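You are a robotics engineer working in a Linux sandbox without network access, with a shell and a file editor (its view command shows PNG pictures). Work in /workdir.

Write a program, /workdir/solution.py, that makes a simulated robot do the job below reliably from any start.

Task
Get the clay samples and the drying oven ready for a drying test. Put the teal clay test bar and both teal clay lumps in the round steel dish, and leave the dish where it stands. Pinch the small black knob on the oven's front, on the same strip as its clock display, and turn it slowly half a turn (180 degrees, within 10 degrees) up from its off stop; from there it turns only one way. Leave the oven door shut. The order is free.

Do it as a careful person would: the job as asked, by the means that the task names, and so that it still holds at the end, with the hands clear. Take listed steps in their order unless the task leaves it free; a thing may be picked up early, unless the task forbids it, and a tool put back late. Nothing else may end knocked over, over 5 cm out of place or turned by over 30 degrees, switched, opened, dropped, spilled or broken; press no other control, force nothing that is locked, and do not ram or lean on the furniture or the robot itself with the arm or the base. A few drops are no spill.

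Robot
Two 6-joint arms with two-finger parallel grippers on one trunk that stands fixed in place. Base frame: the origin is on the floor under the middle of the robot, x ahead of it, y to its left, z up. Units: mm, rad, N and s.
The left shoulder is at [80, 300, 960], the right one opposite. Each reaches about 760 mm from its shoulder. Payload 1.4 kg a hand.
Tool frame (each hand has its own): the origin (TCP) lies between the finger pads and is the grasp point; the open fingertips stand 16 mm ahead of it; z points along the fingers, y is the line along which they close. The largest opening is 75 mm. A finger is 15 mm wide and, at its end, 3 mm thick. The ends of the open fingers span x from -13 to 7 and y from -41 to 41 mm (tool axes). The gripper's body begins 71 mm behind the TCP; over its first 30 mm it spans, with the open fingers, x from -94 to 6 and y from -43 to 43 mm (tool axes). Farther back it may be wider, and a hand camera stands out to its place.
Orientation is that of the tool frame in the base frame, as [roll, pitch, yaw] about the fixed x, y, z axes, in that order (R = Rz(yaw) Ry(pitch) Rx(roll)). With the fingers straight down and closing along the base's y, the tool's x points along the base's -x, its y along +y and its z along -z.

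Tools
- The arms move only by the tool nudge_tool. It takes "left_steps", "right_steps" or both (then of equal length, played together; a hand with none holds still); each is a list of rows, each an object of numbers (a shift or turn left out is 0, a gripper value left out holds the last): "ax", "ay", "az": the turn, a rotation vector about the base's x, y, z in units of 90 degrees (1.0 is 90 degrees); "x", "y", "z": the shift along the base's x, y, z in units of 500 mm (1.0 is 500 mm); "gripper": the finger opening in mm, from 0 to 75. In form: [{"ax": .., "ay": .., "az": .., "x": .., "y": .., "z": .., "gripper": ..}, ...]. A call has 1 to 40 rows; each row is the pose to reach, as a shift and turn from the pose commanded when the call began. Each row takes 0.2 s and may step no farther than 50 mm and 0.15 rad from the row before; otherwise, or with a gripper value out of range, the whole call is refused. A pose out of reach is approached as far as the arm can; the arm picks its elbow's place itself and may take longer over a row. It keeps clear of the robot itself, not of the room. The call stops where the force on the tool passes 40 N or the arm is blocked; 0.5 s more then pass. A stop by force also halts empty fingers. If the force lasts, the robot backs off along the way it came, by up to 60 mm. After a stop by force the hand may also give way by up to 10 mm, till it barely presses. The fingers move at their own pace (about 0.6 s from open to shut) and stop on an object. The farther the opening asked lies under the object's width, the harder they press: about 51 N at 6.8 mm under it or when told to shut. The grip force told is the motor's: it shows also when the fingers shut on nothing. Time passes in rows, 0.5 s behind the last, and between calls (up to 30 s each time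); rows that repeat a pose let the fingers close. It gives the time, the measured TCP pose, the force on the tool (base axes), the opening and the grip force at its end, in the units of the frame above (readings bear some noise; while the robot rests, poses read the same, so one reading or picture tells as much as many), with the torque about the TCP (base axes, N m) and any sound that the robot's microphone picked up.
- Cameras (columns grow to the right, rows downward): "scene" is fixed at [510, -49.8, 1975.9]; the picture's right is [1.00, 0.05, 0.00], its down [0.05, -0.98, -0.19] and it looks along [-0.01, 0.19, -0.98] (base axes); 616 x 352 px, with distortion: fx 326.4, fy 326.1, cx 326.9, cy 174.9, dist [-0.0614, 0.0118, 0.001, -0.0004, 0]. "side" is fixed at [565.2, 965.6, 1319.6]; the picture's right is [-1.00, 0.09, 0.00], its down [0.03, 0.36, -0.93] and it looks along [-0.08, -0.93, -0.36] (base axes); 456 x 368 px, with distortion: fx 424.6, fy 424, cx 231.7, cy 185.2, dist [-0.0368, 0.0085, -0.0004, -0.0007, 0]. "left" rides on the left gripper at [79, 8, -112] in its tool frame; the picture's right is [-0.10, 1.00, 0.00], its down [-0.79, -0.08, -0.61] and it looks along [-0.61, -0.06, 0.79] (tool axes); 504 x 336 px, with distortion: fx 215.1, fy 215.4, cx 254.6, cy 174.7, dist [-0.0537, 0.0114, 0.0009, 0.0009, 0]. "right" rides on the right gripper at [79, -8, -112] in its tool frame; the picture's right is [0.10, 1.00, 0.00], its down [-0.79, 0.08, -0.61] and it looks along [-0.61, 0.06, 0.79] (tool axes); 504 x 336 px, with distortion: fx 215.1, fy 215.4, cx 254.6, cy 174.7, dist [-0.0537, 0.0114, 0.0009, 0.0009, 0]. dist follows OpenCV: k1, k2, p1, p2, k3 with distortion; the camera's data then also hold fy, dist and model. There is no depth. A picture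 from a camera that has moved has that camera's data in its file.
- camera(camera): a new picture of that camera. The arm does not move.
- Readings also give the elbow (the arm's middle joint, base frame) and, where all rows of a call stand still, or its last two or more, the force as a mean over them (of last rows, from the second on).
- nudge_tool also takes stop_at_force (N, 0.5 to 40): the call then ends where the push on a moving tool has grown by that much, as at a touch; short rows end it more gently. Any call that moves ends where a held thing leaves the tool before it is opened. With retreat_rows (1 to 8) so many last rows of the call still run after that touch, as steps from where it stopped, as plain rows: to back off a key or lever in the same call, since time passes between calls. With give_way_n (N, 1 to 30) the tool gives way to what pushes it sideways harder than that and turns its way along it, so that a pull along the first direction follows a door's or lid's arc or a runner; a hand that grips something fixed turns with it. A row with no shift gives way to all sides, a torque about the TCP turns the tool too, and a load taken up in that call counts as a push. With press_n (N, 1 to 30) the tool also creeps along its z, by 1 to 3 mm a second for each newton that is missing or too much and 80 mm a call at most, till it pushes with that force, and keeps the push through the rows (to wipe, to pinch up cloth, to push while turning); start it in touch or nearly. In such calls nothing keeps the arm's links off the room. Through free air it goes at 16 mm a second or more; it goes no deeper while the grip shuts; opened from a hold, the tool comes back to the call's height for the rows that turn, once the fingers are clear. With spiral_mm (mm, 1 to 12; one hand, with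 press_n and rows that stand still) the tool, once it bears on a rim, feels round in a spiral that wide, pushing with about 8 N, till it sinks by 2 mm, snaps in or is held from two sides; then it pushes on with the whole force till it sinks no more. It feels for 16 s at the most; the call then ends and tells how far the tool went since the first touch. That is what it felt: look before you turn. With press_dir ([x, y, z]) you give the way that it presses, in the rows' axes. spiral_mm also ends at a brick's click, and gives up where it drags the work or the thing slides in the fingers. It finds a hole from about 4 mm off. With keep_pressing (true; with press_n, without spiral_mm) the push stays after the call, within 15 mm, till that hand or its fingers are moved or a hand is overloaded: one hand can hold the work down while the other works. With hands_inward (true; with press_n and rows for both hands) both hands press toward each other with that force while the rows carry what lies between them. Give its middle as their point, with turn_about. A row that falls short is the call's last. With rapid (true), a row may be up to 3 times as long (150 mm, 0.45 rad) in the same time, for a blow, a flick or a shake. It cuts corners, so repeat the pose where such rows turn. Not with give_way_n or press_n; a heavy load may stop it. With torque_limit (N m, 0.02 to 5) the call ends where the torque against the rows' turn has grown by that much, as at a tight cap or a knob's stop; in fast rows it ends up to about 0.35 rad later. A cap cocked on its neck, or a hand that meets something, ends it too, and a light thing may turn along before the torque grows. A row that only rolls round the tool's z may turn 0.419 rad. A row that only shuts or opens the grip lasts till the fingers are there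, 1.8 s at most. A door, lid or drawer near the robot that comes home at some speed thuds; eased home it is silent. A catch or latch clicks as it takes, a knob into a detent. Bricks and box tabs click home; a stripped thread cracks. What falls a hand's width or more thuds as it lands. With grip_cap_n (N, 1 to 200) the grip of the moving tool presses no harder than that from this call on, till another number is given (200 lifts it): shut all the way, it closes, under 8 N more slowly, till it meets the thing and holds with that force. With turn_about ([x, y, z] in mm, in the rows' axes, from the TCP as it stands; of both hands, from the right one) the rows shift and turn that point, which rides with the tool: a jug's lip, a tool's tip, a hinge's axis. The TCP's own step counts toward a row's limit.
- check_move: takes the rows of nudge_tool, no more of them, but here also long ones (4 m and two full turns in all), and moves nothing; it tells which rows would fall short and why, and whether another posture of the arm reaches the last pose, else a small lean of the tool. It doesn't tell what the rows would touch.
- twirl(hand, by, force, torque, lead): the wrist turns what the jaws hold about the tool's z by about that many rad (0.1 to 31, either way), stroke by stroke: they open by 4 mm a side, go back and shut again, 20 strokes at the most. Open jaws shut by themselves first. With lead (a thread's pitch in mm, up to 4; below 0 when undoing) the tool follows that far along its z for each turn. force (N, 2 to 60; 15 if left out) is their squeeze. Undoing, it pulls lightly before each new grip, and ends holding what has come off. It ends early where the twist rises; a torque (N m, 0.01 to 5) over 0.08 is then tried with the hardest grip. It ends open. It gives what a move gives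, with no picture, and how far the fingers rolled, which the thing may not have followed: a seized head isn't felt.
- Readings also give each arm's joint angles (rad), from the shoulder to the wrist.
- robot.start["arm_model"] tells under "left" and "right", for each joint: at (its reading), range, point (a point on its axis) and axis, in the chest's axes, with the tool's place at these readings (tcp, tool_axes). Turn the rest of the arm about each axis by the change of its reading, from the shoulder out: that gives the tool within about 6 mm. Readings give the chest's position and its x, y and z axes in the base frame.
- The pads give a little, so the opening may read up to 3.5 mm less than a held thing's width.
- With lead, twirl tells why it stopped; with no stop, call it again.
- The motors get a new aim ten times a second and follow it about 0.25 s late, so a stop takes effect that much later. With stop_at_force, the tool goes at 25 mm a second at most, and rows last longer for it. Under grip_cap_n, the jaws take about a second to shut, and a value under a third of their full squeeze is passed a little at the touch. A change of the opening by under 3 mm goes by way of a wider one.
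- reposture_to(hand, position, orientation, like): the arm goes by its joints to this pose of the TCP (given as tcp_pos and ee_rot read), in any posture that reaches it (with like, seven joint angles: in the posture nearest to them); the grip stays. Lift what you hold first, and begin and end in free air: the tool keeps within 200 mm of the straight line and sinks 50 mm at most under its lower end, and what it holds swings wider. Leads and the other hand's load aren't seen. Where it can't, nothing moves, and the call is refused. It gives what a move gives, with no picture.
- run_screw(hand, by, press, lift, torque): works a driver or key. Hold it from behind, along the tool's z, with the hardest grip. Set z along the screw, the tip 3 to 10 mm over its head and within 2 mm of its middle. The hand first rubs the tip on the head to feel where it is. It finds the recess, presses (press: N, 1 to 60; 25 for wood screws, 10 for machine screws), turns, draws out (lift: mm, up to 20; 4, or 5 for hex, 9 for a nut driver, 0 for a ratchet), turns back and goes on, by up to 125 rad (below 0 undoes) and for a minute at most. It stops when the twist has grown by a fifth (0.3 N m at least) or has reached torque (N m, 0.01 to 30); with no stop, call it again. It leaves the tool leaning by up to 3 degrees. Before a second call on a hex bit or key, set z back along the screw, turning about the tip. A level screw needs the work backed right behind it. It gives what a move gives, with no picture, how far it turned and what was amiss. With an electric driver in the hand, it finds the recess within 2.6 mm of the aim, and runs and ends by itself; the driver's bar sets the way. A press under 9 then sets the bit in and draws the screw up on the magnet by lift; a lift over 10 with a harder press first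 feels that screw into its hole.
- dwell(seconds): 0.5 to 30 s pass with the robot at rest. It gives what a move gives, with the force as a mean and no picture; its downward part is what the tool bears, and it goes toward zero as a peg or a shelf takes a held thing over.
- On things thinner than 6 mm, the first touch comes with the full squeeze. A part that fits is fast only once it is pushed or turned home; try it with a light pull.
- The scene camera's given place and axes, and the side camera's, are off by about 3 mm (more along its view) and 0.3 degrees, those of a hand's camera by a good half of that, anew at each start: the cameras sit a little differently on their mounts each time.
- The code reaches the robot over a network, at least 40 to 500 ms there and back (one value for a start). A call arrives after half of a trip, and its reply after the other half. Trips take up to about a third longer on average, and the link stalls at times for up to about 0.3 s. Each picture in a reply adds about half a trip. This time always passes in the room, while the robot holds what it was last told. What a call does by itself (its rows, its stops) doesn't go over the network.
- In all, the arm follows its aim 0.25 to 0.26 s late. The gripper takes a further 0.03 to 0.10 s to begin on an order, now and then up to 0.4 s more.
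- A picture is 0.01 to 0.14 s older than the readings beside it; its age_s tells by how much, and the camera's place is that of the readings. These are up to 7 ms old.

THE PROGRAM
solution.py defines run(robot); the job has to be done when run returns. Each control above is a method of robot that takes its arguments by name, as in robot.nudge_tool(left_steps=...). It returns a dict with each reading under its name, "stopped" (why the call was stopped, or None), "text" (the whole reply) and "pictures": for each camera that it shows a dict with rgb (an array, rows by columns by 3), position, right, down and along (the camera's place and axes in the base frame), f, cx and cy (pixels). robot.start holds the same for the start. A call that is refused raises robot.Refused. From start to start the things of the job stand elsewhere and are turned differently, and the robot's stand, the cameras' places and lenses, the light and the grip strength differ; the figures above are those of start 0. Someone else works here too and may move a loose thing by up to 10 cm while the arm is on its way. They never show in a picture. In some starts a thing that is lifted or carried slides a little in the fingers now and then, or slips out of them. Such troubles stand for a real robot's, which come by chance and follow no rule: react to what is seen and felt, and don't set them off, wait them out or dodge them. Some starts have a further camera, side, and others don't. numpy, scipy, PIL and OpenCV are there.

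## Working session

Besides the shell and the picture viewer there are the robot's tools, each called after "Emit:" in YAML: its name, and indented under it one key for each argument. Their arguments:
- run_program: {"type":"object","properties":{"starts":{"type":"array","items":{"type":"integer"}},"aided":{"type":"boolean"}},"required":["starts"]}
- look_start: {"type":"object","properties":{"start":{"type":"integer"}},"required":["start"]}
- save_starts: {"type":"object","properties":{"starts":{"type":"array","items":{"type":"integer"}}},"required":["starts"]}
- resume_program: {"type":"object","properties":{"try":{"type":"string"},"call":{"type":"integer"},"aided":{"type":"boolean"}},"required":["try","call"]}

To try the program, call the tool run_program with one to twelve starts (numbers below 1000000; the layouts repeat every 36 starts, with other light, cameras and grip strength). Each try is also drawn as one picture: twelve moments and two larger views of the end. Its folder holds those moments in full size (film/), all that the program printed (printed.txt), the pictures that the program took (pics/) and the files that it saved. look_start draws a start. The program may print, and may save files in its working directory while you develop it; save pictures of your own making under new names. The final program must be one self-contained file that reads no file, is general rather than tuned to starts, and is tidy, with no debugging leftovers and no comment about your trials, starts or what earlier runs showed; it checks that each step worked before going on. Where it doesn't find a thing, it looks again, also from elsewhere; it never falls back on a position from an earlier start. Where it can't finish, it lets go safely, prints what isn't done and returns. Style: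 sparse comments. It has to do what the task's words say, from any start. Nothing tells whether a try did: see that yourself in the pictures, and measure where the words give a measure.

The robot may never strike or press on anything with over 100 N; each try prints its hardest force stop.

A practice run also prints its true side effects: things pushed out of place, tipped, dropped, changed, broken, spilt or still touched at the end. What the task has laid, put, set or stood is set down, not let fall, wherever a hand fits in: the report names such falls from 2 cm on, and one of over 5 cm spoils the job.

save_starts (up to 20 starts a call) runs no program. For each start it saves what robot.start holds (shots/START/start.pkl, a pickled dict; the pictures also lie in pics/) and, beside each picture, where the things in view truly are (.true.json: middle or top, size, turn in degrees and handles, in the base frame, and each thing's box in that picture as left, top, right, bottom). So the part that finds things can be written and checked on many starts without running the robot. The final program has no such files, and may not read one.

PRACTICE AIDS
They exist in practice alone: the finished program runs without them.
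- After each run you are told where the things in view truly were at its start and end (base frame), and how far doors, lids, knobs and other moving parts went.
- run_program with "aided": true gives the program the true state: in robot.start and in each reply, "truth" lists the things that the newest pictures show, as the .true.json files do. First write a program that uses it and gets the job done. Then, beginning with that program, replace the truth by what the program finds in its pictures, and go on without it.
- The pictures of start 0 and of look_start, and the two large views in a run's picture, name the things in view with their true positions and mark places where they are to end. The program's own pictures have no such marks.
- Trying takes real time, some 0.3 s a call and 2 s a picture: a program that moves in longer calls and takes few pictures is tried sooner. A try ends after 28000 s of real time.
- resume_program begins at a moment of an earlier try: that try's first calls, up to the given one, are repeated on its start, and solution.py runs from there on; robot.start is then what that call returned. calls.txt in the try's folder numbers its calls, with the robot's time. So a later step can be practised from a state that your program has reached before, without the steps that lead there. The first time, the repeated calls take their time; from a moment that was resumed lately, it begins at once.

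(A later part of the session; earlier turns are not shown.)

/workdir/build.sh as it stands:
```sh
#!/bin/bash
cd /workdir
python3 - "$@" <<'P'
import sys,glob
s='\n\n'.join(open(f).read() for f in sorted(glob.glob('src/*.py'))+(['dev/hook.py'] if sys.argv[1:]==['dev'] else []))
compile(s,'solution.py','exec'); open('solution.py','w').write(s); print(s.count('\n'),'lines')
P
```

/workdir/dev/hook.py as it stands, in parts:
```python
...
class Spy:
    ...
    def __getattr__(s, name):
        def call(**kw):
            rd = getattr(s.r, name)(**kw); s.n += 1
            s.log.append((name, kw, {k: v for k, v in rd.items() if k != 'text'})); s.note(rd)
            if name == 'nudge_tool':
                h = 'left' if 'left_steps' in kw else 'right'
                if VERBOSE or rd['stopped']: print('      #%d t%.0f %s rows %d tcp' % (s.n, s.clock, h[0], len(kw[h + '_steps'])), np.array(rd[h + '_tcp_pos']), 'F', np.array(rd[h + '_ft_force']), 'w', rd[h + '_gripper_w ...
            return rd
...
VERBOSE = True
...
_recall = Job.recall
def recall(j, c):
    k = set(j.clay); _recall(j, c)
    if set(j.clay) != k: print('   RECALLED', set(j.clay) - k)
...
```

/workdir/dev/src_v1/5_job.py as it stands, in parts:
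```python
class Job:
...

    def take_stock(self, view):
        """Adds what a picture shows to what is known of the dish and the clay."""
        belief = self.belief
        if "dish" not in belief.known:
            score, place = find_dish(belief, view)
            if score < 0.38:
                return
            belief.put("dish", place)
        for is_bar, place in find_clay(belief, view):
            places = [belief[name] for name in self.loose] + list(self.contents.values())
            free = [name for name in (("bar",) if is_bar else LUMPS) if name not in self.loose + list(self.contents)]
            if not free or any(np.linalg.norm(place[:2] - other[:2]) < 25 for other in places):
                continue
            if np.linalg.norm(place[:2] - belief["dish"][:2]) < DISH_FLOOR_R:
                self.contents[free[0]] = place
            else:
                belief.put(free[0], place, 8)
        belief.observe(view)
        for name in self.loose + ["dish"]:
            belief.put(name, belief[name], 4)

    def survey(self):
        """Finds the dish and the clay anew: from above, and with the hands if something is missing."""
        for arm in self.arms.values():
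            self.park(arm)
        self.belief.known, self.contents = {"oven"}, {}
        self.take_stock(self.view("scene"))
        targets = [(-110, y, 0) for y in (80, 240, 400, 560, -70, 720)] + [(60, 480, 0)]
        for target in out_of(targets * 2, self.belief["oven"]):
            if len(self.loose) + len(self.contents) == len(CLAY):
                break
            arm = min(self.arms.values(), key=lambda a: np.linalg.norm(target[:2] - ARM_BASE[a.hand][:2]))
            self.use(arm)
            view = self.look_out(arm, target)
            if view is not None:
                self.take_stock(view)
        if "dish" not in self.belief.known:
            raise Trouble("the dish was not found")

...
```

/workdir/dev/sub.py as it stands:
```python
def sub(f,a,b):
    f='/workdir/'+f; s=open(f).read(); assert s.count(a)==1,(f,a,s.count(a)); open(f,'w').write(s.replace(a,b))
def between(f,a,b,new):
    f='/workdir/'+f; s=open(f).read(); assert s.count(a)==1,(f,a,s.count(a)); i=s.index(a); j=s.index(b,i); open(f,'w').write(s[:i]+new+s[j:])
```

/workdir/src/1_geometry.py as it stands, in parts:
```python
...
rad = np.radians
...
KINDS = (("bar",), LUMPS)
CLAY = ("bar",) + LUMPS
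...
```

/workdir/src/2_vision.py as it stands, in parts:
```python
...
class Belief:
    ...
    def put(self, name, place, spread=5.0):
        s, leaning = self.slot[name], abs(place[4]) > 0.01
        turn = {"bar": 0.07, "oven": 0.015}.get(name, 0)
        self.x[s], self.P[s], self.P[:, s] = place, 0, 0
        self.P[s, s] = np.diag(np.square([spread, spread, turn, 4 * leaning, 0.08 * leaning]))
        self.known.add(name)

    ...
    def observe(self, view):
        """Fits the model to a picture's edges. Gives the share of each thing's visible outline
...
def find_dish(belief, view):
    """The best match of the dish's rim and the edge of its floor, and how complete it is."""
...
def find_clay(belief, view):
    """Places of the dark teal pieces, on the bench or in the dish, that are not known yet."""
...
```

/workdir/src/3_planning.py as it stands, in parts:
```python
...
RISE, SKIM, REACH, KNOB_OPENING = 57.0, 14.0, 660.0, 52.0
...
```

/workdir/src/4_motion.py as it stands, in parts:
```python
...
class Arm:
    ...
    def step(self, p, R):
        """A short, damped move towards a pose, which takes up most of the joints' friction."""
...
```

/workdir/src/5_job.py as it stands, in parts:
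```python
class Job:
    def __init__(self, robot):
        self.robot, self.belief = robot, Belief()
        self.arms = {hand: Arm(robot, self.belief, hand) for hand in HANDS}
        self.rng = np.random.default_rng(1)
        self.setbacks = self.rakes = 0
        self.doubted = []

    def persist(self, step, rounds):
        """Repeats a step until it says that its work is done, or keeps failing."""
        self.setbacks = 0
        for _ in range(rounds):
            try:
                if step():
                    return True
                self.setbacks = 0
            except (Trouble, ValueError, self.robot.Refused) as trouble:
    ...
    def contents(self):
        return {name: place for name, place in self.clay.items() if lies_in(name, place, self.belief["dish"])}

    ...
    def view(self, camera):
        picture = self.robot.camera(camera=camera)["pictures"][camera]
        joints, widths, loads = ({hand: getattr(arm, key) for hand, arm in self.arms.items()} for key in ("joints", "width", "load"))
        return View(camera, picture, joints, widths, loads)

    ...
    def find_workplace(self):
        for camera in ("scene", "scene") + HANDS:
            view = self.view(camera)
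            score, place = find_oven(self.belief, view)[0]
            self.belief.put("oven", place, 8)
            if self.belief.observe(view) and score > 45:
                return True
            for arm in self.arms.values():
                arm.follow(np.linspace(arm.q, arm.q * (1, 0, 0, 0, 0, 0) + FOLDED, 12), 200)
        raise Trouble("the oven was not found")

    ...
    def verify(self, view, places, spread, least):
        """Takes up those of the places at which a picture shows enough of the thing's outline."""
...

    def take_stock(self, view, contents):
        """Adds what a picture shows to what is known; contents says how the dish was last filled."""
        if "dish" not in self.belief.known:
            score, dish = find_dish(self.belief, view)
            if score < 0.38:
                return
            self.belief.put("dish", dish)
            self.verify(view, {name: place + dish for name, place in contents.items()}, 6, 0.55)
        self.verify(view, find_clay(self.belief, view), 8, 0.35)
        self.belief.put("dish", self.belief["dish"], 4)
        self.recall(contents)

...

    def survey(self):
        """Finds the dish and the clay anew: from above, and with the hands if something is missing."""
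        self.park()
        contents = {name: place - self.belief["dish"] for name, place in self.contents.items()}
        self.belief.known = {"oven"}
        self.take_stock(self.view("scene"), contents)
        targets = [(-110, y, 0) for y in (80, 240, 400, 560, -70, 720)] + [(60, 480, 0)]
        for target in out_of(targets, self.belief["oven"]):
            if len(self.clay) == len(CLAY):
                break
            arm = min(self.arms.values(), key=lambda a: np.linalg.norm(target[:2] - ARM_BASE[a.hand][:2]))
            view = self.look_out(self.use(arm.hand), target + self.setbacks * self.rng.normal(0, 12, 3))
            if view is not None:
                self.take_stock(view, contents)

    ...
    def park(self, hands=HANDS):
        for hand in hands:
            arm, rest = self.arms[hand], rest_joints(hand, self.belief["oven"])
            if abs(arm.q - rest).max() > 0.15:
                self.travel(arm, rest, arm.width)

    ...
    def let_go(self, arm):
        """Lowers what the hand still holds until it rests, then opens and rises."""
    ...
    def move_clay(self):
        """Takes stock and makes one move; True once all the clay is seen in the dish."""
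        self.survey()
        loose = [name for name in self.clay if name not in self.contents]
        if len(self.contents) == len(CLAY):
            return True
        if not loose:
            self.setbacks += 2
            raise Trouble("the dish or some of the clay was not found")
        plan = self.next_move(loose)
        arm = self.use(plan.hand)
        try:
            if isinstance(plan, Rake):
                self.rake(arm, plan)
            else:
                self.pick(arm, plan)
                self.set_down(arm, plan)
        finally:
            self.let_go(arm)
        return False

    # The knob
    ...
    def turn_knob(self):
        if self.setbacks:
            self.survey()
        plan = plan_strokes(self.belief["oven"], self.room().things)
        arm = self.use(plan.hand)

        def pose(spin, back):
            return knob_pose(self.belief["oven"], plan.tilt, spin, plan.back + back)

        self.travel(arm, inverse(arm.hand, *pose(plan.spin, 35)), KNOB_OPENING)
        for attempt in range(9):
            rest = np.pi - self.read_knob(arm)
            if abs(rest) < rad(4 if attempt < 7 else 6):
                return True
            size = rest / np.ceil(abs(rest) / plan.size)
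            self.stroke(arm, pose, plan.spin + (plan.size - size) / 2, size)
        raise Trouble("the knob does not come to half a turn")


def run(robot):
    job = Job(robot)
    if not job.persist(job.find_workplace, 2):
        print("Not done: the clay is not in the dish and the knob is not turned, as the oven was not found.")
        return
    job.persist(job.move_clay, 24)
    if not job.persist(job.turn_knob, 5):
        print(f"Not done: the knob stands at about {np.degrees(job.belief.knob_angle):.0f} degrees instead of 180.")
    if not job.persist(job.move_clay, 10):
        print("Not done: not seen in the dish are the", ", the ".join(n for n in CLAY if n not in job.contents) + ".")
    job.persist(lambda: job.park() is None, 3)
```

```bash
cd /workdir && cat src/2_vision.py
```

```text
def knob_body():
    disc = ring(KNOB_R, 0, 20)[:, :2]
    return np.vstack([np.c_[np.full(20, x), disc + (0, KNOB_Z)] for x in (0, -KNOB_BODY)])


def knob_fin(angle):
    return corners((-KNOB_BODY, -KNOB_FIN), (-4.5, 4.5), (-16, 16)) @ rot(X, angle).T + (0, 0, KNOB_Z)


LUMP_SHAPE = np.vstack([ring(r, BENCH_Z + h, 12) for r, h in ((10, 1), (20, 8), (19, 15), (9, 23))])
RIM, FLOOR_EDGE = ring(DISH_R, BENCH_Z + DISH_H, 48), ring(DISH_FLOOR_R, BENCH_Z + 12, 48)
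SHAPES = {"bar": corners(np.linspace(*BAR[0], 5), *BAR[1:]), "dish": np.r_[RIM, ring(DISH_FLOOR_R, BENCH_Z + 6, 48)],
          LUMPS[0]: LUMP_SHAPE, LUMPS[1]: LUMP_SHAPE}
DISPLAY = corners([0.3], (250.7, 359.4), (944.8, 998.3))
WINDOW = corners([0], (16, 302), (1136, 1364))
# Straight edges: their ends, and the way to the darker side where there is one.
BENCH_EDGES = [((BENCH_FRONT, -150, BENCH_Z), (BENCH_FRONT, 900, BENCH_Z), None),
               ((-215, BENCH_END, BENCH_Z), (-20, BENCH_END, BENCH_Z), None)]
STRIP_EDGES = [((-2.6, -75, 919.1), (-2.6, 395, 919.1), -Z), ((-8.3, -75, 1028.5), (-8.3, 395, 1028.5), Z)]

OVEN_EDGES = [((x, -80, z), (x, 400, z)) for x, z in ((-10, 1476), (32, 1476), (0, 914))]
OVEN_EDGES += [((0, y, z), (200, y, z)) for y, z in ((-85, 1476), (407, 1476), (407, 914))]
OVEN_EDGES += [((-9, y, 1030), (-9, y, 1470)) for y in (-86, 407)]
BLACK_PARTS = np.r_[np.linspace((-61, -44, 1165), (-61, -44, 1348), 14), corners((-45, -32, -19), [-44], (1178, 1334)),
                    corners((-5, -10, -15), (-7, 0, 7), [KNOB_Z + 4])]


def teal_tint(rgb):
    """How much more teal each pixel is than the picture's greys."""
    smooth = cv2.GaussianBlur(rgb, (0, 0), 0.9)
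    tint = np.log(smooth + 4) @ np.float32([-1, 0.5, 0.5])
    top = smooth.max(2)
    usual = np.percentile(tint[(top > np.percentile(top, 25)) & (top <= max(235, np.percentile(top, 50)))], 40)
    return np.clip(tint - np.float32(usual), 0, 0.16) * np.clip((245 - top) / 20, 0, 1) * np.clip(top / 30 - 0.4, 0, 1)


class View:
    """A picture, with the readings that go with it."""

    def __init__(self, name, picture, joints, widths, loads):
        self.name, self.joints, self.widths, self.loads = name, joints, widths, loads
        self.rgb = np.asarray(picture["rgb"], np.float32)
        self.grey = np.log(self.rgb @ np.float32([0.7, 0.3, 0]) + 8)
        self.teal = teal_tint(self.rgb)
        self.shade = self.grey - 3 * self.teal
        self.position = np.array(picture["position"], float)
        self.axes = Rotation.from_matrix(np.array([picture[k] for k in ("right", "down", "along")]).T).as_matrix()
        self.focal = np.array([picture["f"], picture.get("fy", picture["f"])], float)
        self.centre = np.array([picture["cx"], picture["cy"]], float)
        self.dist = np.array(picture.get("dist", np.zeros(5)), float)

    def pixels(self, P, pose):
        """Pixels of points; nan for those far outside the field of view."""
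        C = (P - pose[0]) @ pose[1]
        depth = np.where(C[..., 2] > 0.5 * np.linalg.norm(C, axis=-1), C[..., 2], np.nan)
        x, y = C[..., 0] / depth, C[..., 1] / depth
        k1, k2, p1, p2, k3 = self.dist
        r2 = x * x + y * y
        g = 1 + r2 * (k1 + r2 * (k2 + r2 * k3))
        return np.stack([x * g + 2 * p1 * x * y + p2 * (r2 + 2 * x * x),
                         y * g + 2 * p2 * x * y + p1 * (r2 + 2 * y * y)], -1) * self.focal + self.centre

    def gradients(self, blur, free):
        smooth = cv2.GaussianBlur(self.shade * free, (0, 0), blur) / (cv2.GaussianBlur(free, (0, 0), blur) + 1e-3)
        return np.dstack([cv2.Sobel(smooth, cv2.CV_32F, *d) * free for d in ((1, 0), (0, 1))]) * (blur / 3.2)


def lookup(image, pixels, mode=cv2.INTER_LINEAR):
    return cv2.remap(image, np.nan_to_num(pixels, nan=-9.0).astype(np.float32), None, mode)


def unit(v):
    return v / (np.linalg.norm(v, axis=-1, keepdims=True) + 1e-9)


def across(v):
    return unit(v[..., ::-1] * (1, -1))


def edge_strength(gradient, normals, signed):
    """0 to 1 for an edge along the model's; below 0 for one across it or of the wrong sign."""
    g = (gradient * normals).sum(-1)
    skew = abs((gradient * across(normals)).sum(-1))
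    return np.tanh((np.where(signed, g, 0.7 * abs(g)) - 0.5 * skew) / 0.4)


class Belief:
    """Kalman filter over the places of things and the errors of cameras and joint readings."""

    PLAY = rad([0.2, 0.17, 0.2, 0.22, 0.22, 0.3])

    def __init__(self):
        spread = {"scene": [3, 3, 4] + [rad(0.25)] * 3}
        for hand in HANDS:
            spread[hand] = rad([0.5, 1.8, 2.4, 2.8, 1.8, 3.2])
            spread[hand + " play"] = self.PLAY
            spread[hand + " mount"] = [1.5] * 3 + [rad(0.17)] * 3
        for name in ("oven", "dish") + CLAY:
            spread[name] = [1, 1, 0, 1, 0]
        ends = np.cumsum([len(s) for s in spread.values()])
        self.slot = {k: slice(e - len(s), e) for (k, s), e in zip(spread.items(), ends)}
        self.x = np.zeros(ends[-1])
        self.P = np.diag(np.concatenate(list(spread.values())) ** 2)
        self.steps = np.where(np.diag(self.P) >= 1, 0.05, 2e-4)
        self.known = set()
        self.knob_angle = 0.0
        self.rng = np.random.default_rng(0)
        for hand in HANDS:
            self.tie_to_fingertips(hand)

    def tie_to_fingertips(self, hand):
        """The joint errors largely cancel at the fingertips, which lie only millimetres off."""
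        q, s = inverse(hand, ARM_BASE[hand] + (420, 0, -50), tool(0, 0.3)), self.slot[hand]
        J = (forward(hand, q + 1e-4 * np.eye(6))[0] - forward(hand, q)[0]).T / 1e-4
        self.P[s, s] = np.linalg.inv(np.linalg.inv(self.P[s, s]) + J.T @ J / 6.0**2)

    def __getitem__(self, name):
        return self.x[self.slot[name]].copy()

    def put(self, name, place, spread=5.0):
        s, leaning = self.slot[name], abs(place[4]) > 0.01
        turn = {"bar": 0.07, "oven": 0.015}.get(name, 0)
        self.x[s], self.P[s], self.P[:, s] = place, 0, 0
        self.P[s, s] = np.diag(np.square([spread, spread, turn, 4 * leaning, 0.08 * leaning]))
        self.known.add(name)

    def loosen(self, names, spread):
        """Allows for things having been shifted together."""
        for axis in (0, 1):
            i = [self.slot[name].start + axis for name in names]
            self.P[np.ix_(i, i)] += spread**2

    def moved(self, hand, by):
        """The play in a joint is drawn anew as the joint travels."""
        s, keep = self.slot[hand + " play"], np.exp(-abs(by) / 0.25) * 0.97
        self.x[s] *= keep
        self.P[s] *= keep[:, None]
        self.P[:, s] *= keep
        self.P[s, s] += np.diag(self.PLAY**2 * (1 - keep**2))

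    def offset(self, hand, x=None):
        x = self.x if x is None else x
        return x[self.slot[hand]] + x[self.slot[hand + " play"]]

    def camera(self, view, x=None):
        x = self.x if x is None else x
        if view.name not in HANDS:
            d = x[self.slot["scene"]]
            return view.position + d[:3], Rotation.from_rotvec(d[3:]).as_matrix() @ view.axes
        q, d = view.joints[view.name], x[self.slot[view.name + " mount"]]
        (p0, p), (R0, R) = forward(view.name, np.array([q, q + self.offset(view.name, x)]))
        return (p + R @ ((view.position - p0) @ R0 + d[:3]),
                R @ Rotation.from_rotvec(d[3:]).as_matrix() @ R0.T @ view.axes)

    def free_pixels(self, view, margin=6):
        """1 where the robot's arms do not hide the view."""
        pose, hidden = self.camera(view), np.zeros(view.shade.shape, np.uint8)
        n = 2 * len(FINGER)
        for hand in HANDS:
            P, radii, _ = arm_spheres(hand, view.joints[hand] + self.offset(hand), view.widths[hand])
            rack = P[2 * n:2 * n + 12]
            for part in (P[:n], P[n:2 * n], rack, np.r_[rack, P[n + 11:n + 13], P[11:13]]):
                fill_hull(hidden, view.pixels(part, pose))
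            if view.loads[hand] is not None:
                p, R = forward(hand, view.joints[hand] + self.offset(hand))
                fill_hull(hidden, view.pixels(p + 1.1 * view.loads[hand] @ R.T, pose))
            own = hand == view.name
            for u, r, d in zip(view.pixels(P, pose), radii, np.linalg.norm(P - pose[0], axis=1)):
                if r > (20 if own else 0) and np.isfinite(u).all():
                    size = (r + (0 if own else 10)) / d * view.focal[0]
                    cv2.circle(hidden, tuple(u.astype(int).tolist()), int(size), 1, -1)
        size = 2 * margin + 1 if view.name in HANDS else 7
        free = 1 - cv2.dilate(hidden, np.ones((size, size), np.uint8)).astype(np.float32)
        free[:3] = free[-3:] = free[:, :3] = free[:, -3:] = 0
        return free

    def outlines(self, view, x, spacing):
        """Points on the visible edges of the model, with their picture normals (dark to light)."""
        pose, in_hand = self.camera(view, x), view.name in HANDS
        bodies = [("oven", DISPLAY, 0.6), ("oven", knob_body(), 0.6), ("oven", knob_fin(self.knob_angle), 2.0)]
        if not in_hand:
            bodies += [("oven", corners(*HANDLE), None), ("oven", corners(*DOOR), None)]
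        bodies += [(n, SHAPES[n], 0.8 if n == "bar" else 4.0) for n in CLAY if n in self.known]
        parts, hulls = [], []
        for name, V, doubt in bodies:
            world = out_of(V, x[self.slot[name]])
            u = view.pixels(world, pose)
            seen = np.isfinite(u).all(1)
            if seen.sum() < 3:
                continue
            V, u = V[seen], u[seen]
            i = cv2.convexHull(u.astype(np.float32), returnPoints=False)[:, 0]
            hulls.append((u[i].astype(np.float32), np.linalg.norm(world.mean(0) - pose[0])))
            if doubt is None or not seen.all():
                continue
            side = u[np.roll(i, -1)] - u[i]
            run = np.r_[0, np.cumsum(np.linalg.norm(side, axis=1))]
            count = max(int(run[-1] / spacing), 14)
            at = (np.arange(count) + 0.5) / count * run[-1]
            j = np.searchsorted(run, at, "right") - 1
            f = ((at - run[j]) / (run[j + 1] - run[j]))[:, None]
            normals = across(side[j])
            normals *= np.sign(((u[i][j] - u[i].mean(0)) * normals).sum(1))[:, None]
            parts.append((name, V[i][j] * (1 - f) + V[np.roll(i, -1)][j] * f, normals, True, doubt, len(hulls) - 1))
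        dish, oven = x[self.slot["dish"]], x[self.slot["oven"]]
        for V in (RIM, FLOOR_EDGE) if "dish" in self.known else ():
            u = view.pixels(out_of(V, dish), pose)
            parts.append(("dish", V, across(np.roll(u, 1, 0) - np.roll(u, -1, 0)), False, 1.5, None))
        for a, b, dark in BENCH_EDGES + (STRIP_EDGES if in_hand else []):
            V = np.linspace(a, b, int(np.linalg.norm(np.subtract(b, a)) / (2.5 * spacing)))
            u = view.pixels(out_of(V, oven), pose)
            normals = across(view.pixels(out_of(V + unit(V[1] - V[0]), oven), pose) - u)
            if dark is not None:
                normals *= -np.sign(((view.pixels(out_of(V + dark, oven), pose) - u) * normals).sum(1))[:, None]
            parts.append(("oven", V, normals, dark is not None, 0.8, None))
        kept = []
        for name, V, normals, signed, doubt, own in parts:
            world = out_of(V, x[self.slot[name]])
            u, depth = view.pixels(world, pose), np.linalg.norm(world - pose[0], axis=1)
            ok = (abs(u - view.centre) < view.centre + 30).all(1) & np.isfinite(normals).all(1)
            if "dish" in self.known and V is not RIM:
                ok &= ~behind_wall(world - dish[:3] * (1, 1, 0), pose[0] - dish[:3] * (1, 1, 0))
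            for k, (hull, distance) in enumerate(hulls):
                near = ok & (u > hull.min(0) - 2).all(1) & (u < hull.max(0) + 2).all(1) & (depth + 30 > distance)
                for m in np.flatnonzero(near & (k != own)):
                    ok[m] = cv2.pointPolygonTest(hull, tuple(u[m]), True) < -1.5
            if ok.any():
                kept.append((name, V[ok], normals[ok], np.full(ok.sum(), signed), doubt * view.focal[0] / depth[ok]))
        return kept

    def linearise(self, view, x, spacing):
        parts = self.outlines(view, x, spacing)
        if not parts:
            return None

        def pixels(state):
            world = np.vstack([out_of(V, state[self.slot[name]]) for name, V, *_ in parts])
            return view.pixels(world, self.camera(view, state))

        u = pixels(x)
        J = np.zeros(u.shape + x.shape)
        names = [k for k in self.slot if k.startswith(view.name)] + [part[0] for part in parts]
        for i in {i for k in names for i in range(len(x))[self.slot[k]]}:
            J[..., i] = (pixels(x + self.steps[i] * (np.arange(len(x)) == i)) - u) / self.steps[i]
        group = np.concatenate([np.full(len(part[1]), k) for k, part in enumerate(parts)])
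        normals, signed, doubt = (np.concatenate([part[k] for part in parts]) for k in (2, 3, 4))
        return u, np.nan_to_num(J), normals, signed, doubt, group, np.array([part[0] for part in parts])[group]

    def search(self, view, free, root):
        """Coarse to fine random search along the directions in which the picture is least sure."""
        z, basis, blur = np.zeros(len(self.x)), None, 6.0
        while blur > 1.4:
            model = self.linearise(view, self.x + root @ z, 7)
            if model is None:
                break
            u, J, normals, signed, doubt, _, _ = model
            J = J @ root
            if basis is None:
                _, size, directions = np.linalg.svd(J.reshape(-1, len(z)), full_matrices=False)
                basis, cov = directions[:8].T, np.eye(8)
                blur = np.clip(np.linalg.norm(size) / np.sqrt(len(u)) / 2, 2, 6)
            tries = self.rng.multivariate_normal(np.zeros(8), cov, 2500)
            found = lookup(view.gradients(blur, free), u + np.tensordot(tries, J @ basis, (1, 2)))
            score = edge_strength(found, normals, signed) @ np.minimum(1, 1.5 / np.sqrt(doubt))
            best = tries[np.argsort(0.5 * np.square(tries + z @ basis).sum(1) - score)[:60]]
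            z, cov, blur = z + basis @ best.mean(0), 1.5 * np.cov(best.T) + 0.003 * np.eye(8), blur * 0.8
        return z

    def observe(self, view):
        """Fits the model to a picture's edges. Gives the share of each thing's visible outline
        that was found, and learns nothing from a picture in which the fixtures do not fit."""
        free = self.free_pixels(view)
        values, vectors = np.linalg.eigh(self.P)
        root = vectors * np.sqrt(np.maximum(values, 0)) * (np.diag(self.P) > 0)[:, None]
        z = self.search(view, free, root)
        smooth = cv2.GaussianBlur(view.shade, (0, 0), 0.7)
        along = np.arange(-14, 14.01, 0.25)
        for window in (5.0, 3.5, 2.5):
            model = self.linearise(view, self.x + root @ z, 4)
            if model is None:
                return {}
            u, J, normals, signed, doubt, group, names = model
            probes = u[:, None] + along[:, None] * normals[:, None]
            profile, reach = lookup(smooth, probes, cv2.INTER_CUBIC), np.minimum(window + 1.5 * doubt, 12)
            clear = ((lookup(free, probes) > 0.99) | (abs(along) > reach[:, None])).all(1)
            rise, at = profile[:, 8:] - profile[:, :-8], along[4:-4]
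            rise = np.where(signed[:, None], rise, abs(rise))
            k = np.argmax(rise * np.exp(-0.5 * (at / reach[:, None]) ** 2), 1)
            miss, rise = at[k], rise[np.arange(len(k)), k]
            weight = clear * np.clip(rise / 0.2, 0, 1) ** 2 * (abs(miss) < reach)
            weight *= np.minimum(1, 12 / (np.bincount(group, weight) + 1e-9))[group]
            A, noise = np.einsum("mi,mij->mj", normals, J) @ root, np.hypot(0.7, doubt)
            dz = np.zeros_like(z)
            for _ in range(5):
                w = weight / (noise**2 + (miss - A @ dz) ** 2 / 1.5)
                information = A.T @ (A * w[:, None]) + np.eye(len(z))
                dz = np.linalg.solve(information, A.T @ (w * miss) - z)
            z = z + dz
        hit = (rise > 0.07) & (abs(miss - A @ dz) < 1.6 * noise)
        share = {n: hit[clear & (names == n)].mean() for n in set(names) if (clear & (names == n)).sum() >= (20 if n == "oven" else 8)}
        if share.get("oven", max(share.values(), default=0)) < 0.5 or z @ z > 60:
            return {}
        self.x = self.x + root @ z
        self.P = root @ np.linalg.solve(information, root.T)
        return share


def behind_wall(P, eye):
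    """Whether the dish's wall hides points from an eye; both are given from the dish's middle."""
    h = np.linspace(P[:, 2], BENCH_Z + DISH_H + 2, 12)
    ray = P + (eye - P) * ((h - P[:, 2]) / np.maximum(eye[2] - P[:, 2], 1))[..., None]
    gap = np.hypot(ray[..., 0], ray[..., 1]) - np.interp(h - BENCH_Z, (10, DISH_H), (DISH_FLOOR_R + 1, DISH_R))
    return (P[:, 2] < BENCH_Z + DISH_H) & np.where(gap[0] < 0, gap[-1] > -7, gap.min(0) < 2)


def fill_hull(mask, pixels):
    pixels = pixels[np.isfinite(pixels).all(1)]
    if len(pixels) > 2:
        cv2.fillConvexPoly(mask, cv2.convexHull(pixels.round().astype(np.int32)), 1)


def find_oven(belief, view):
    """Likely places of the oven, the best first: along straight lines that may be the bench's edge."""
    pose, free = belief.camera(view), belief.free_pixels(view)
    gradient = view.gradients(1.3, free)
    smooth = cv2.GaussianBlur(view.shade, (0, 0), 1.0)
    dark = (cv2.morphologyEx(smooth, cv2.MORPH_CLOSE, np.ones((17, 17), np.uint8)) - smooth) * free

    def strength(a, b, count, signed):
        points = a[:, None] + np.linspace(0.03, 0.97, count)[:, None] * (b - a)[:, None]
        u = view.pixels(points, pose)
        normals = np.nan_to_num(across(view.pixels(points + unit(b - a)[:, None], pose) - u))
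        return edge_strength(lookup(gradient, u), normals, signed).sum(1)

    yaw, distance = grid(rad(np.arange(-90, 90, 0.75)), np.arange(300, 800, 4.0))
    ahead, left = apply(rot(Z, yaw), X), apply(rot(Z, yaw), Y)
    foot = ahead * distance[:, None] + BENCH_Z * Z
    lines = strength(foot - 700 * left, foot + 700 * left, 70, False)
    edges = [(a, b, n, False) for (a, b, _), n in zip(BENCH_EDGES, (45, 14))] + [(a, b, 12, False) for a, b in OVEN_EDGES]
    for outline, n in ((DISPLAY[[0, 2, 3, 1]], 4), (WINDOW[[0, 2, 3, 1]], 6)):
        edges += [(a, b, n, True) for a, b in zip(outline, np.roll(outline, -1, 0))]
    found = []
    for _ in range(12):
        k = np.argmax(lines)
        lines[(abs(yaw - yaw[k]) < 0.04) & (abs(distance - distance[k]) < 14)] = -np.inf
        dx, dy = grid((-8, -4, 0, 4, 8), np.arange(-800, 500, 4.0))
        origins = np.outer(distance[k] - BENCH_FRONT + dx, ahead[k]) + np.outer(dy, left[k])
        R = rot(Z, yaw[k])
        score = sum(strength(origins + R @ a, origins + R @ b, n, signed) for a, b, n, signed in edges)
        score += np.tanh(lookup(dark, view.pixels(origins[:, None] + BLACK_PARTS @ R.T, pose)) / 0.5).sum(1)
        for _ in range(2):
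            i = np.argmax(score)
            found.append((score[i], np.r_[origins[i, :2], yaw[k], 0, 0]))
            score[abs(dy - dy[i]) < 30] = -np.inf
    return sorted(found, key=lambda f: -f[0])


class TopView:
    """A picture laid flat on a level plane over the bench, in the oven's frame."""

    STEP = 2.0

    def __init__(self, belief, view, height):
        self.view, self.oven, self.pose = view, belief["oven"], belief.camera(view)
        x, y = np.meshgrid(np.arange(BENCH_FRONT - 90, 260, self.STEP), np.arange(BENCH_END - 90, 900, self.STEP))
        self.local = np.dstack([x, y, np.full_like(x, BENCH_Z + height)])
        self.world = out_of(self.local, self.oven)
        self.pixels = view.pixels(self.world, self.pose)
        hidden = 1 - belief.free_pixels(view)
        for box in (STRIP, DOOR, HANDLE, KNOB, SCALE):
            fill_hull(hidden, view.pixels(out_of(grid_points(box), self.oven), self.pose))
        ray = self.pose[0] - self.world
        self.seen = (lookup(1 - hidden, self.pixels) > 0.99) & (ray[..., 2] > 0.33 * np.linalg.norm(ray, axis=-1))
        self.on_bench = (x > BENCH_FRONT + 4) & (y > BENCH_END + 4)

    def covered(self, points):
        mask = np.zeros(self.view.shade.shape, np.float32)
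        fill_hull(mask, self.view.pixels(points, self.pose))
        return lookup(mask, self.pixels) > 0.3

    def window(self, yaw=0.0, reach=80):
        x, y = np.meshgrid(*[np.arange(-reach, reach + 1, self.STEP)] * 2)
        return x * np.cos(yaw) + y * np.sin(yaw), y * np.cos(yaw) - x * np.sin(yaw)

    def place(self, index, yaw=0.0):
        return np.r_[self.world.reshape(-1, 3)[index, :2], yaw, 0, 0]


def grid_points(box):
    return corners(*[np.linspace(lo, hi, 12) for lo, hi in box])


def correlate(image, kernel):
    return cv2.filter2D(image.astype(np.float32), -1, kernel.astype(np.float32), borderType=cv2.BORDER_CONSTANT)


def find_dish(belief, view):
    """The best match of the dish's rim and the edge of its floor, and how complete it is."""
    score = 0
    for circle, weight in ((RIM, 0.6), (FLOOR_EDGE, 0.4)):
        top = TopView(belief, view, circle[0, 2] - BENCH_Z)
        flat = cv2.GaussianBlur(lookup(view.grey, top.pixels), (0, 0), 0.8)
        g = (cv2.Sobel(flat, cv2.CV_32F, 1, 0) + 1j * cv2.Sobel(flat, cv2.CV_32F, 0, 1)) / 8
        seen = cv2.erode(top.seen.astype(np.uint8), np.ones((3, 3), np.uint8))
        field = g * g / (abs(g) ** 2 + 0.03**2) * seen
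        x, y = top.window(reach=90)
        band = np.exp(-0.5 * ((np.hypot(x, y) - circle[0, 0]) / 3) ** 2)
        kernel = band / band.sum() * np.exp(2j * np.arctan2(y, x))
        match = correlate(field.real, kernel.real) + correlate(field.imag, kernel.imag)
        score = score + weight * match * top.on_bench / np.maximum(correlate(seen, abs(kernel)), 0.7)
    return score.max(), top.place(np.argmax(score))


def find_clay(belief, view):
    """Places of the dark teal pieces, on the bench or in the dish, that are not known yet."""
    top, dish = TopView(belief, view, 13), belief["dish"]
    inside = top.covered(out_of(FLOOR_EDGE * (0.96, 0.96, 1), dish)) & top.covered(out_of(RIM * (0.92, 0.92, 1), dish))
    valid = top.seen & (inside | (top.on_bench & ~top.covered(out_of(SHAPES["dish"] * (1.05, 1.05, 1), dish))))
    flat, disc = lookup(view.shade, top.pixels), (np.hypot(*top.window(reach=36)) <= 36).astype(np.uint8)
    smooth = cv2.GaussianBlur(flat, (0, 0), 1.0)
    ground = cv2.erode(np.where(valid, cv2.dilate(np.where(valid, smooth, np.float32(0)), disc), np.float32(9)), disc)
    dark = np.clip((ground - flat - 0.12) / 0.4, 0, 1) * valid
    teal = lookup(view.teal, top.pixels) * valid

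    def match(depth):
        core, edge = (depth < -2) / np.sum(depth < -2), ((depth > 7) & (depth < 15)) / np.sum((depth > 7) & (depth < 15))
        share = np.maximum(correlate(valid, core), 0.7)
        score = correlate(dark, core) / share - correlate(dark, edge) / np.maximum(correlate(valid, edge), 0.5)
        return score * np.clip(0.6 + correlate(teal, core) / share / 0.1, 0, 1)

    found = {}
    for name in sorted(CLAY, key=lambda name: name not in belief.known):
        place = belief[name]
        if name not in belief.known:
            yaws = rad(np.arange(0, 180, 7.5)) if name == "bar" else [0.0]
            scores = np.array([match(np.maximum(abs(x) - 50, abs(y) - 15) if name == "bar" else np.hypot(x, y) - 18)
                               for x, y in map(top.window, yaws)])
            if scores.max() < 0.62:
                continue
            k, index = divmod(np.argmax(scores), dark.size)
            place = found[name] = resting(name, top.place(index, yaws[k] + top.oven[2]), dish)
        valid = valid & ~top.covered(out_of(SHAPES[name] * (1.1, 1.18, 1), place))
        dark = dark * valid
    return found


def knob_angle(belief, view):
    """The way the knob's white pointer points, sharpened by the straight edges of its fin; or None."""
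    pose, free = belief.camera(view), belief.free_pixels(view, 3)

    def face(image, angle, along, aside):
        P = np.stack(np.broadcast_arrays(-KNOB_FIN, aside, along), -1) @ np.swapaxes(rot(X, angle), -1, -2)
        return lookup(image, view.pixels(out_of(P + KNOB_Z * Z, belief["oven"]), pose), cv2.INTER_CUBIC)

    angles, along, aside = rad(np.arange(0, 360, 3)), np.linspace(6.5, 13, 8), np.arange(-6, 6.1, 0.5)
    strips = np.array([face(view.grey, a, along[:, None], aside) for a in angles])
    ridge = strips[..., 5:-5] - np.maximum(strips[..., :-10], strips[..., 10:])
    ridge = np.sort(ridge, 1)[:, :6].mean(1)
    ridge = ridge - np.maximum(np.roll(ridge, len(angles) // 2, 0)[:, ::-1], 0)
    score = (ridge * (1 - 0.03 * aside[5:-5] ** 2)).max(1)
    k = np.argmax(score + 0.3 * np.exp(-(wrap(angles - belief.knob_angle) / rad(30)) ** 2))
    if score[k] < 0.25:
        return None
    angle = angles[k]
    along, aside = np.meshgrid(np.arange(-14, 14.1, 0.5), np.arange(-10, 10.1, 0.5))
    for _ in range(4):
        d_aside, d_along = np.gradient(cv2.GaussianBlur(face(view.grey, angle, along, aside), (0, 0), 1.2))
        g = d_aside + 1j * d_along
        weight = np.clip(1.3 - (along / 11) ** 4 - (aside / 7.5) ** 4, 0, 1) * face(free, angle, along, aside)
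        angle += np.angle(np.sum(weight * g * g * (abs(g.real) > 1.5 * abs(g.imag)) / (abs(g) + 0.05))) / 2
    return wrap(angle - rad(135)) + rad(135)
```

```bash
cd /workdir && sed -n 1,12p dev/t_plan.py && sed -i 's/^class Fake:.*/class Fake:\n    Refused=AttributeError/' dev/t_plan.py && cd dev && time python3 t_plan.py | tail -40 | cut -c1-200
```

```text
from common import *
import time
class Fake:
    Refused=type('R',(Exception,),{})
def mkjob(s):
    d,T=shot(s); W=truth_places(T); f=Fake(); f.start=d; j=Job(f)
    for n,p in W.items(): j.belief.put(n,p)
    return j
def simulate(j):
    b=j.belief; oven=b['oven']; out=[]
    for it in range(9):
        loose=[n for n in j.clay if n not in j.contents]Traceback (most recent call last):
  File "/workdir/dev/t_plan.py", line 30, in <module>
    j=mkjob(s); t=time.time(); out=simulate(j)
  File "/workdir/dev/t_plan.py", line 7, in mkjob
    d,T=shot(s); W=truth_places(T); f=Fake(); f.start=d; j=Job(f)
                                                           ~~~^^^
  File "SRC", line 1140, in __init__
  File "SRC", line 1002, in __init__
  File "SRC", line 1039, in anchor
AttributeError: 'Fake' object has no attribute 'reposture_to'

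real	0m0.339s
user	0m0.500s
sys	0m0.031s
```

```bash
cd /workdir && sed -i '/^    Refused=type/d' dev/t_plan.py && cd dev && time python3 t_plan.py | tail -40 | cut -c1-200
```

```text
0 b l t45 l0 s0 o56 [11 8] | s l t51 l0 s-2 o70 [10 -1] | f l t51 l0 s-2 o70 [10 -1] || K 16 r t68 b0 s-35+65 4s
1 b l t51 l0 s0 o56 [9 9] | s l t51 l0 s-2 o70 [10 -0] | f l t51 l0 s-2 o70 [8 -8] || K 16 r t68 b0 s-35+65 4s
2 b l t45 l19 s-15 o56 [7 8] | f l t30 l0 s-2 o70 [10 5] | s l t38 l0 s-2 o70 [10 -1] || K 3 l t55 b2 s-55+40 4s
3 b r t51 l0 s0 o56 [11 9] | f l t51 l9 s-2 o70 [10 -0] | s> l t38 l0 s-2 o70 [8 99] | s r t45 l0 s-2 o70 [10 2] || K 14 r t65 b0 s-40+50 5s
4 b r t38 l0 s0 o56 [11 10] | f> l t38 l0 s-2 o70 [10 99] | f r t38 l0 s-2 o70 [10 3] | s> l t45 l0 s-2 o70 [10 99] | s r t30 l0 s-2 o70 [10 0] || K 12 r t58 b2 s-70+65 7s
5 b r t55 l10 s0 o56 [10 10] | f r t55 l0 s-2 o70 [10 1] | s l t55 l0 s-2 o70 [10 -6] || K 16 r t68 b0 s-35+65 4s
6 b r t51 l-10 s-37 o56 [10 3] | f l t51 l0 s-2 o70 [10 2] | s l t51 l0 s-2 o70 [10 -1] || K 16 r t65 b0 s-35+65 5s
7 b> l t45 l0 s-15 o56 [11 99] | b r t38 l0 s0 o56 [11 10] | f l t55 l0 s-2 o70 [10 1] | s> l t30 l0 s-2 o70 [10 99] | s r t51 l0 s-2 o70 [10 1] || K 16 r t68 b0 s-30+65 7s
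8 b> l t45 l0 s0 o56 [11 99] | b r t38 l0 s0 o56 [11 10] | f> l t38 l0 s-2 o70 [10 99] | f r t45 l0 s-2 o70 [10 3] | s> l t45 l0 s-2 o70 [10 99] | s r t45 l0 s-2 o70 [10 -1] || K 9 r t58 b0 s-50+50 9s
9 b r t45 l0 s0 o56 [11 10] | f r t51 l-9 s-2 o70 [12 8] | s> l t38 l0 s-2 o70 [10 99] | s r t38 l0 s-2 o70 [10 1] || K 16 r t68 b0 s-35+65 7s
10 b r t45 l0 s0 o56 [11 10] | f l t55 l0 s-2 o70 [10 -1] | s l t45 l0 s-2 o70 [10 -6] || K 16 r t68 b0 s-35+65 5s
11 b> l t38 l0 s0 o56 [11 99] | b r t45 l0 s0 o56 [11 10] | f> l t30 l0 s-2 o70 [10 99] | f r t30 l0 s-2 o70 [10 6] | s> l t38 l0 s-2 o70 [10 99] | s r t45 l0 s-2 o70 [10 -1] || K 16 r t68 b0 s-35+65 
12 b r t45 l0 s0 o56 [11 10] | f r t51 l0 s-2 o70 [8 2] | s> l t45 l0 s-2 o70 [10 99] | s r t30 l0 s-2 o70 [10 0] || K 11 r t58 b2 s-55+50 6s
13 b r t51 l10 s0 o56 [10 10] | f r t45 l0 s-2 o70 [10 3] | s> l t45 l0 s-2 o70 [10 99] | s r t45 l0 s-2 o70 [10 -0] || K 10 r t58 b2 s-45+40 6s
14 b r t38 l0 s0 o56 [11 10] | f r t45 l0 s-2 o70 [10 3] | s r t55 l-9 s-2 o70 [1 1] || K 7 r t58 b2 s-45+40 5s
15 b l t51 l0 s0 o56 [11 9] | f l t51 l0 s-2 o70 [10 0] | s l t55 l0 s-2 o70 [10 -4] || K 16 r t68 b0 s-35+65 5s
16 b r t45 l0 s0 o56 [11 9] | s r t38 l0 s-2 o70 [10 2] | f r t55 l-9 s-2 o70 [1 -0] || K 8 r t65 b2 s-35+65 5s
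17 b r t55 l-19 s0 o56 [6 9] | s l t55 l0 s-2 o70 [10 1] | f> l t45 l0 s-2 o70 [10 99] | f r t51 l0 s-2 o70 [10 0] || K 16 r t68 b0 s-35+65 5s
18 b> l t51 l-10 s-37 o56 [10 99] | b r t51 l0 s0 o56 [11 9] | f> l t38 l0 s-2 o70 [10 99] | f r t51 l0 s-2 o70 [10 1] | s> l t38 l0 s-2 o70 [10 99] | s r t51 l0 s-2 o70 [10 -0] || K 16 r t68 b0 s-35+
19 b r t55 l0 s-15 o56 [11 7] | s l t55 l0 s-2 o70 [10 -0] | f> l t38 l0 s-2 o70 [10 99] | f r t55 l0 s-2 o70 [10 -1] || K 16 r t68 b0 s-30+65 4s
20 b r t45 l10 s0 o56 [10 10] | f r t30 l0 s-2 o70 [10 5] | s r t45 l0 s-2 o70 [10 -1] || K 12 r t58 b2 s-70+65 6s
21 b r t45 l0 s0 o56 [11 10] | f r t51 l0 s-2 o70 [10 1] | s> l t45 l0 s-2 o70 [10 99] | s r t38 l0 s-2 o70 [10 -0] || K 16 r t68 b0 s-30+65 6s
22 b r t51 l0 s0 o56 [11 9] | s> l t38 l0 s-2 o70 [10 99] | s r t51 l0 s-2 o70 [10 1] | f> l t45 l0 s-2 o70 [10 99] | f r t55 l0 s-2 o70 [10 0] || K 16 r t68 b0 s-30+65 6s
23 b l t51 l10 s0 o56 [7 7] | f l t51 l0 s-2 o70 [10 0] | s> l t38 l0 s-2 o70 [10 99] | s r t45 l0 s-2 o70 [10 3] || K 16 r t68 b0 s-35+65 5s
24 b r t51 l0 s-15 o56 [9 8] | f r t55 l0 s-2 o70 [10 0] | s> l t38 l0 s-2 o70 [10 99] | s r t51 l0 s-2 o70 [10 -2] || K 7 r t63 b2 s-35+65 4s
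25 b r t45 l0 s0 o56 [11 10] | s> l t30 l0 s-2 o70 [10 99] | s r t51 l0 s-2 o70 [10 1] | f> l t38 l0 s-2 o70 [10 99] | f r t38 l0 s-2 o70 [10 -0] || K 9 r t60 b0 s-40+40 8s
26 b r t38 l0 s0 o56 [11 10] | f r t45 l0 s-2 o70 [10 3] | s> l t45 l0 s-2 o70 [10 99] | s r t45 l0 s-2 o70 [10 -0] || K 10 r t60 b0 s-45+40 7s
27 b r t38 l-19 s0 o56 [9 10] | f r t45 l0 s-2 o70 [10 3] | s> l t30 l0 s-2 o70 [10 99] | s r t38 l0 s-2 o70 [10 -1] || K 9 r t60 b0 s-45+40 7s
28 b r t45 l0 s-15 o56 [11 8] | f r t38 l-9 s-2 o70 [10 6] | s> l t38 l0 s-2 o70 [10 99] | s r t51 l0 s-2 o70 [10 0] || K 6 r t63 b2 s-35+65 6s
29 b r t55 l10 s0 o56 [10 10] | f r t51 l0 s-2 o70 [10 1] | s l t55 l0 s-2 o70 [10 -2] || K 16 r t68 b0 s-35+65 5s
30 RAKE bar left m10 pull[-32.  56.   0.] | RAKE bar left m13 pull[-65.  -0.   0.] | RAKE bar left m14 pull[-65.  -0.   0.] | b> l t51 l19 s0 o56 [10 99] | b r t55 l0 s0 o56 [11 8] | f> l t45 l0 s-2 o
31 b r t45 l0 s0 o56 [11 10] | f r t45 l0 s-2 o70 [10 3] | s r t51 l0 s-2 o70 [10 -1] || K 10 r t58 b2 s-45+40 7s
32 b> l t51 l-10 s-15 o56 [9 99] | b r t38 l0 s0 o56 [11 10] | f> l t38 l0 s-2 o70 [10 99] | f r t38 l0 s-2 o70 [10 3] | s> l t38 l0 s-2 o70 [10 99] | s r t38 l0 s-2 o70 [10 -0] || K 10 r t60 b0 s-50+
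33 b r t38 l0 s0 o56 [11 10] | f> l t30 l0 s-2 o70 [10 99] | f r t45 l0 s-2 o70 [10 3] | s> l t51 l0 s-2 o70 [7 99] | s r t38 l0 s-2 o70 [10 -0] || K 14 r t60 b0 s-80+65 8s
34 b l t51 l0 s0 o56 [8 9] | s l t55 l0 s-2 o70 [10 0] | f> l t45 l0 s-2 o70 [10 99] | f r t45 l0 s-2 o70 [10 -0] || K 16 r t68 b0 s-35+65 5s
35 b r t45 l0 s0 o56 [11 10] | f> l t38 l0 s-2 o70 [10 99] | f r t38 l0 s-2 o70 [10 7] | s l t51 l0 s-2 o70 [8 -6] || K 10 r t58 b2 s-45+40 6s
real	3m47.802s
user	3m44.774s
sys	0m1.836s
```

```bash
cd /workdir && python3 - <<'P'
import sys; sys.path.insert(0,'/workdir/dev')
from sub import *
f='src/5_job.py'
sub(f,'''        self.doubted = []

    def persist(self, step, rounds):
        """Repeats a step until it says that its work is done, or keeps failing."""
        self.setbacks = 0
        for _ in range(rounds):
            try:
                if step():
                    return True
''','''        self.doubted, self.filling = [], {}

    def persist(self, step, rounds):
        """Repeats a step while it fails or says that there is more to do; True if it gets through."""
        self.setbacks = 0
        for _ in range(rounds):
            try:
                if not step():
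                    return True
''')
sub(f,'''            if self.belief.observe(view) and score > 45:
                return True
''','''            if self.belief.observe(view) and score > 45:
                return
''')
between(f,'    def take_stock(self','    def survey(self','''    def take_stock(self, view):
        """Adds what a picture shows to what is known, beginning with how the dish was last filled."""
        if "dish" not in self.belief.known:
            score, dish = find_dish(self.belief, view)
            if score < 0.38:
                return
            self.belief.put("dish", dish)
            self.verify(view, {name: place + dish for name, place in self.filling.items()}, 6, 0.55)
        self.verify(view, find_clay(self.belief, view), 8, 0.35)
        self.belief.put("dish", self.belief["dish"], 4)
        self.recall()

    def recall(self):
        """Pieces in the dish may hide one another; those known to have been there still are."""
        for kind in KINDS:
            seen = [place[:2] for name, place in self.contents.items() if name in kind]
            earlier = [place + self.belief["dish"] for name, place in self.filling.items() if name in kind]
            earlier.sort(key=lambda place: min([np.linalg.norm(place[:2] - other) for other in seen], default=0))
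            for name, place in zip([name for name in kind if name not in self.clay], earlier[len(seen):]):
                self.belief.put(name, place)

''')
sub(f,'''        contents = {name: place - self.belief["dish"] for name, place in self.contents.items()}
        self.belief.known = {"oven"}
        self.take_stock(self.view("scene"), contents)
''','''        if "dish" in self.belief.known:
            self.filling = {name: place - self.belief["dish"] for name, place in self.contents.items()}
        self.belief.known = {"oven"}
        self.take_stock(self.view("scene"))
''')
sub(f,'self.take_stock(view, contents)','self.take_stock(view)')
sub(f,'''        """Takes stock and makes one move; True once all the clay is seen in the dish."""''','''        """Takes stock and, unless all the clay is seen in the dish, makes one move and says so."""''')
sub(f,'''        if len(self.contents) == len(CLAY):
            return True
''','''        if len(self.contents) == len(CLAY):
            return False
''')
sub(f,'''            self.let_go(arm)
        return False
''','''            self.let_go(arm)
        return True
''')
sub(f,'''            if abs(rest) < rad(4 if attempt < 7 else 6):
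                return True
''','''            if abs(rest) < rad(4 if attempt < 7 else 6):
                return
''')
sub(f,'job.persist(lambda: job.park() is None, 3)','''if not job.persist(job.park, 3):
        print("Not done: the hands could not be drawn back.")''')
sub('dev/hook.py','''def recall(j, c):
    k = set(j.clay); _recall(j, c)''','''def recall(j):
    k = set(j.clay); _recall(j)''')
sub('dev/hook.py','''                if VERBOSE or rd['stopped']: print(''','''                if any('out of reach' in k for k in rd): print('Setback? OUT OF REACH', s.n, [v for k, v in rd.items() if 'out of reach' in k])
                if VERBOSE or rd['stopped']: print(''')
P
./build.sh dev
```

```text
1615 lines
```

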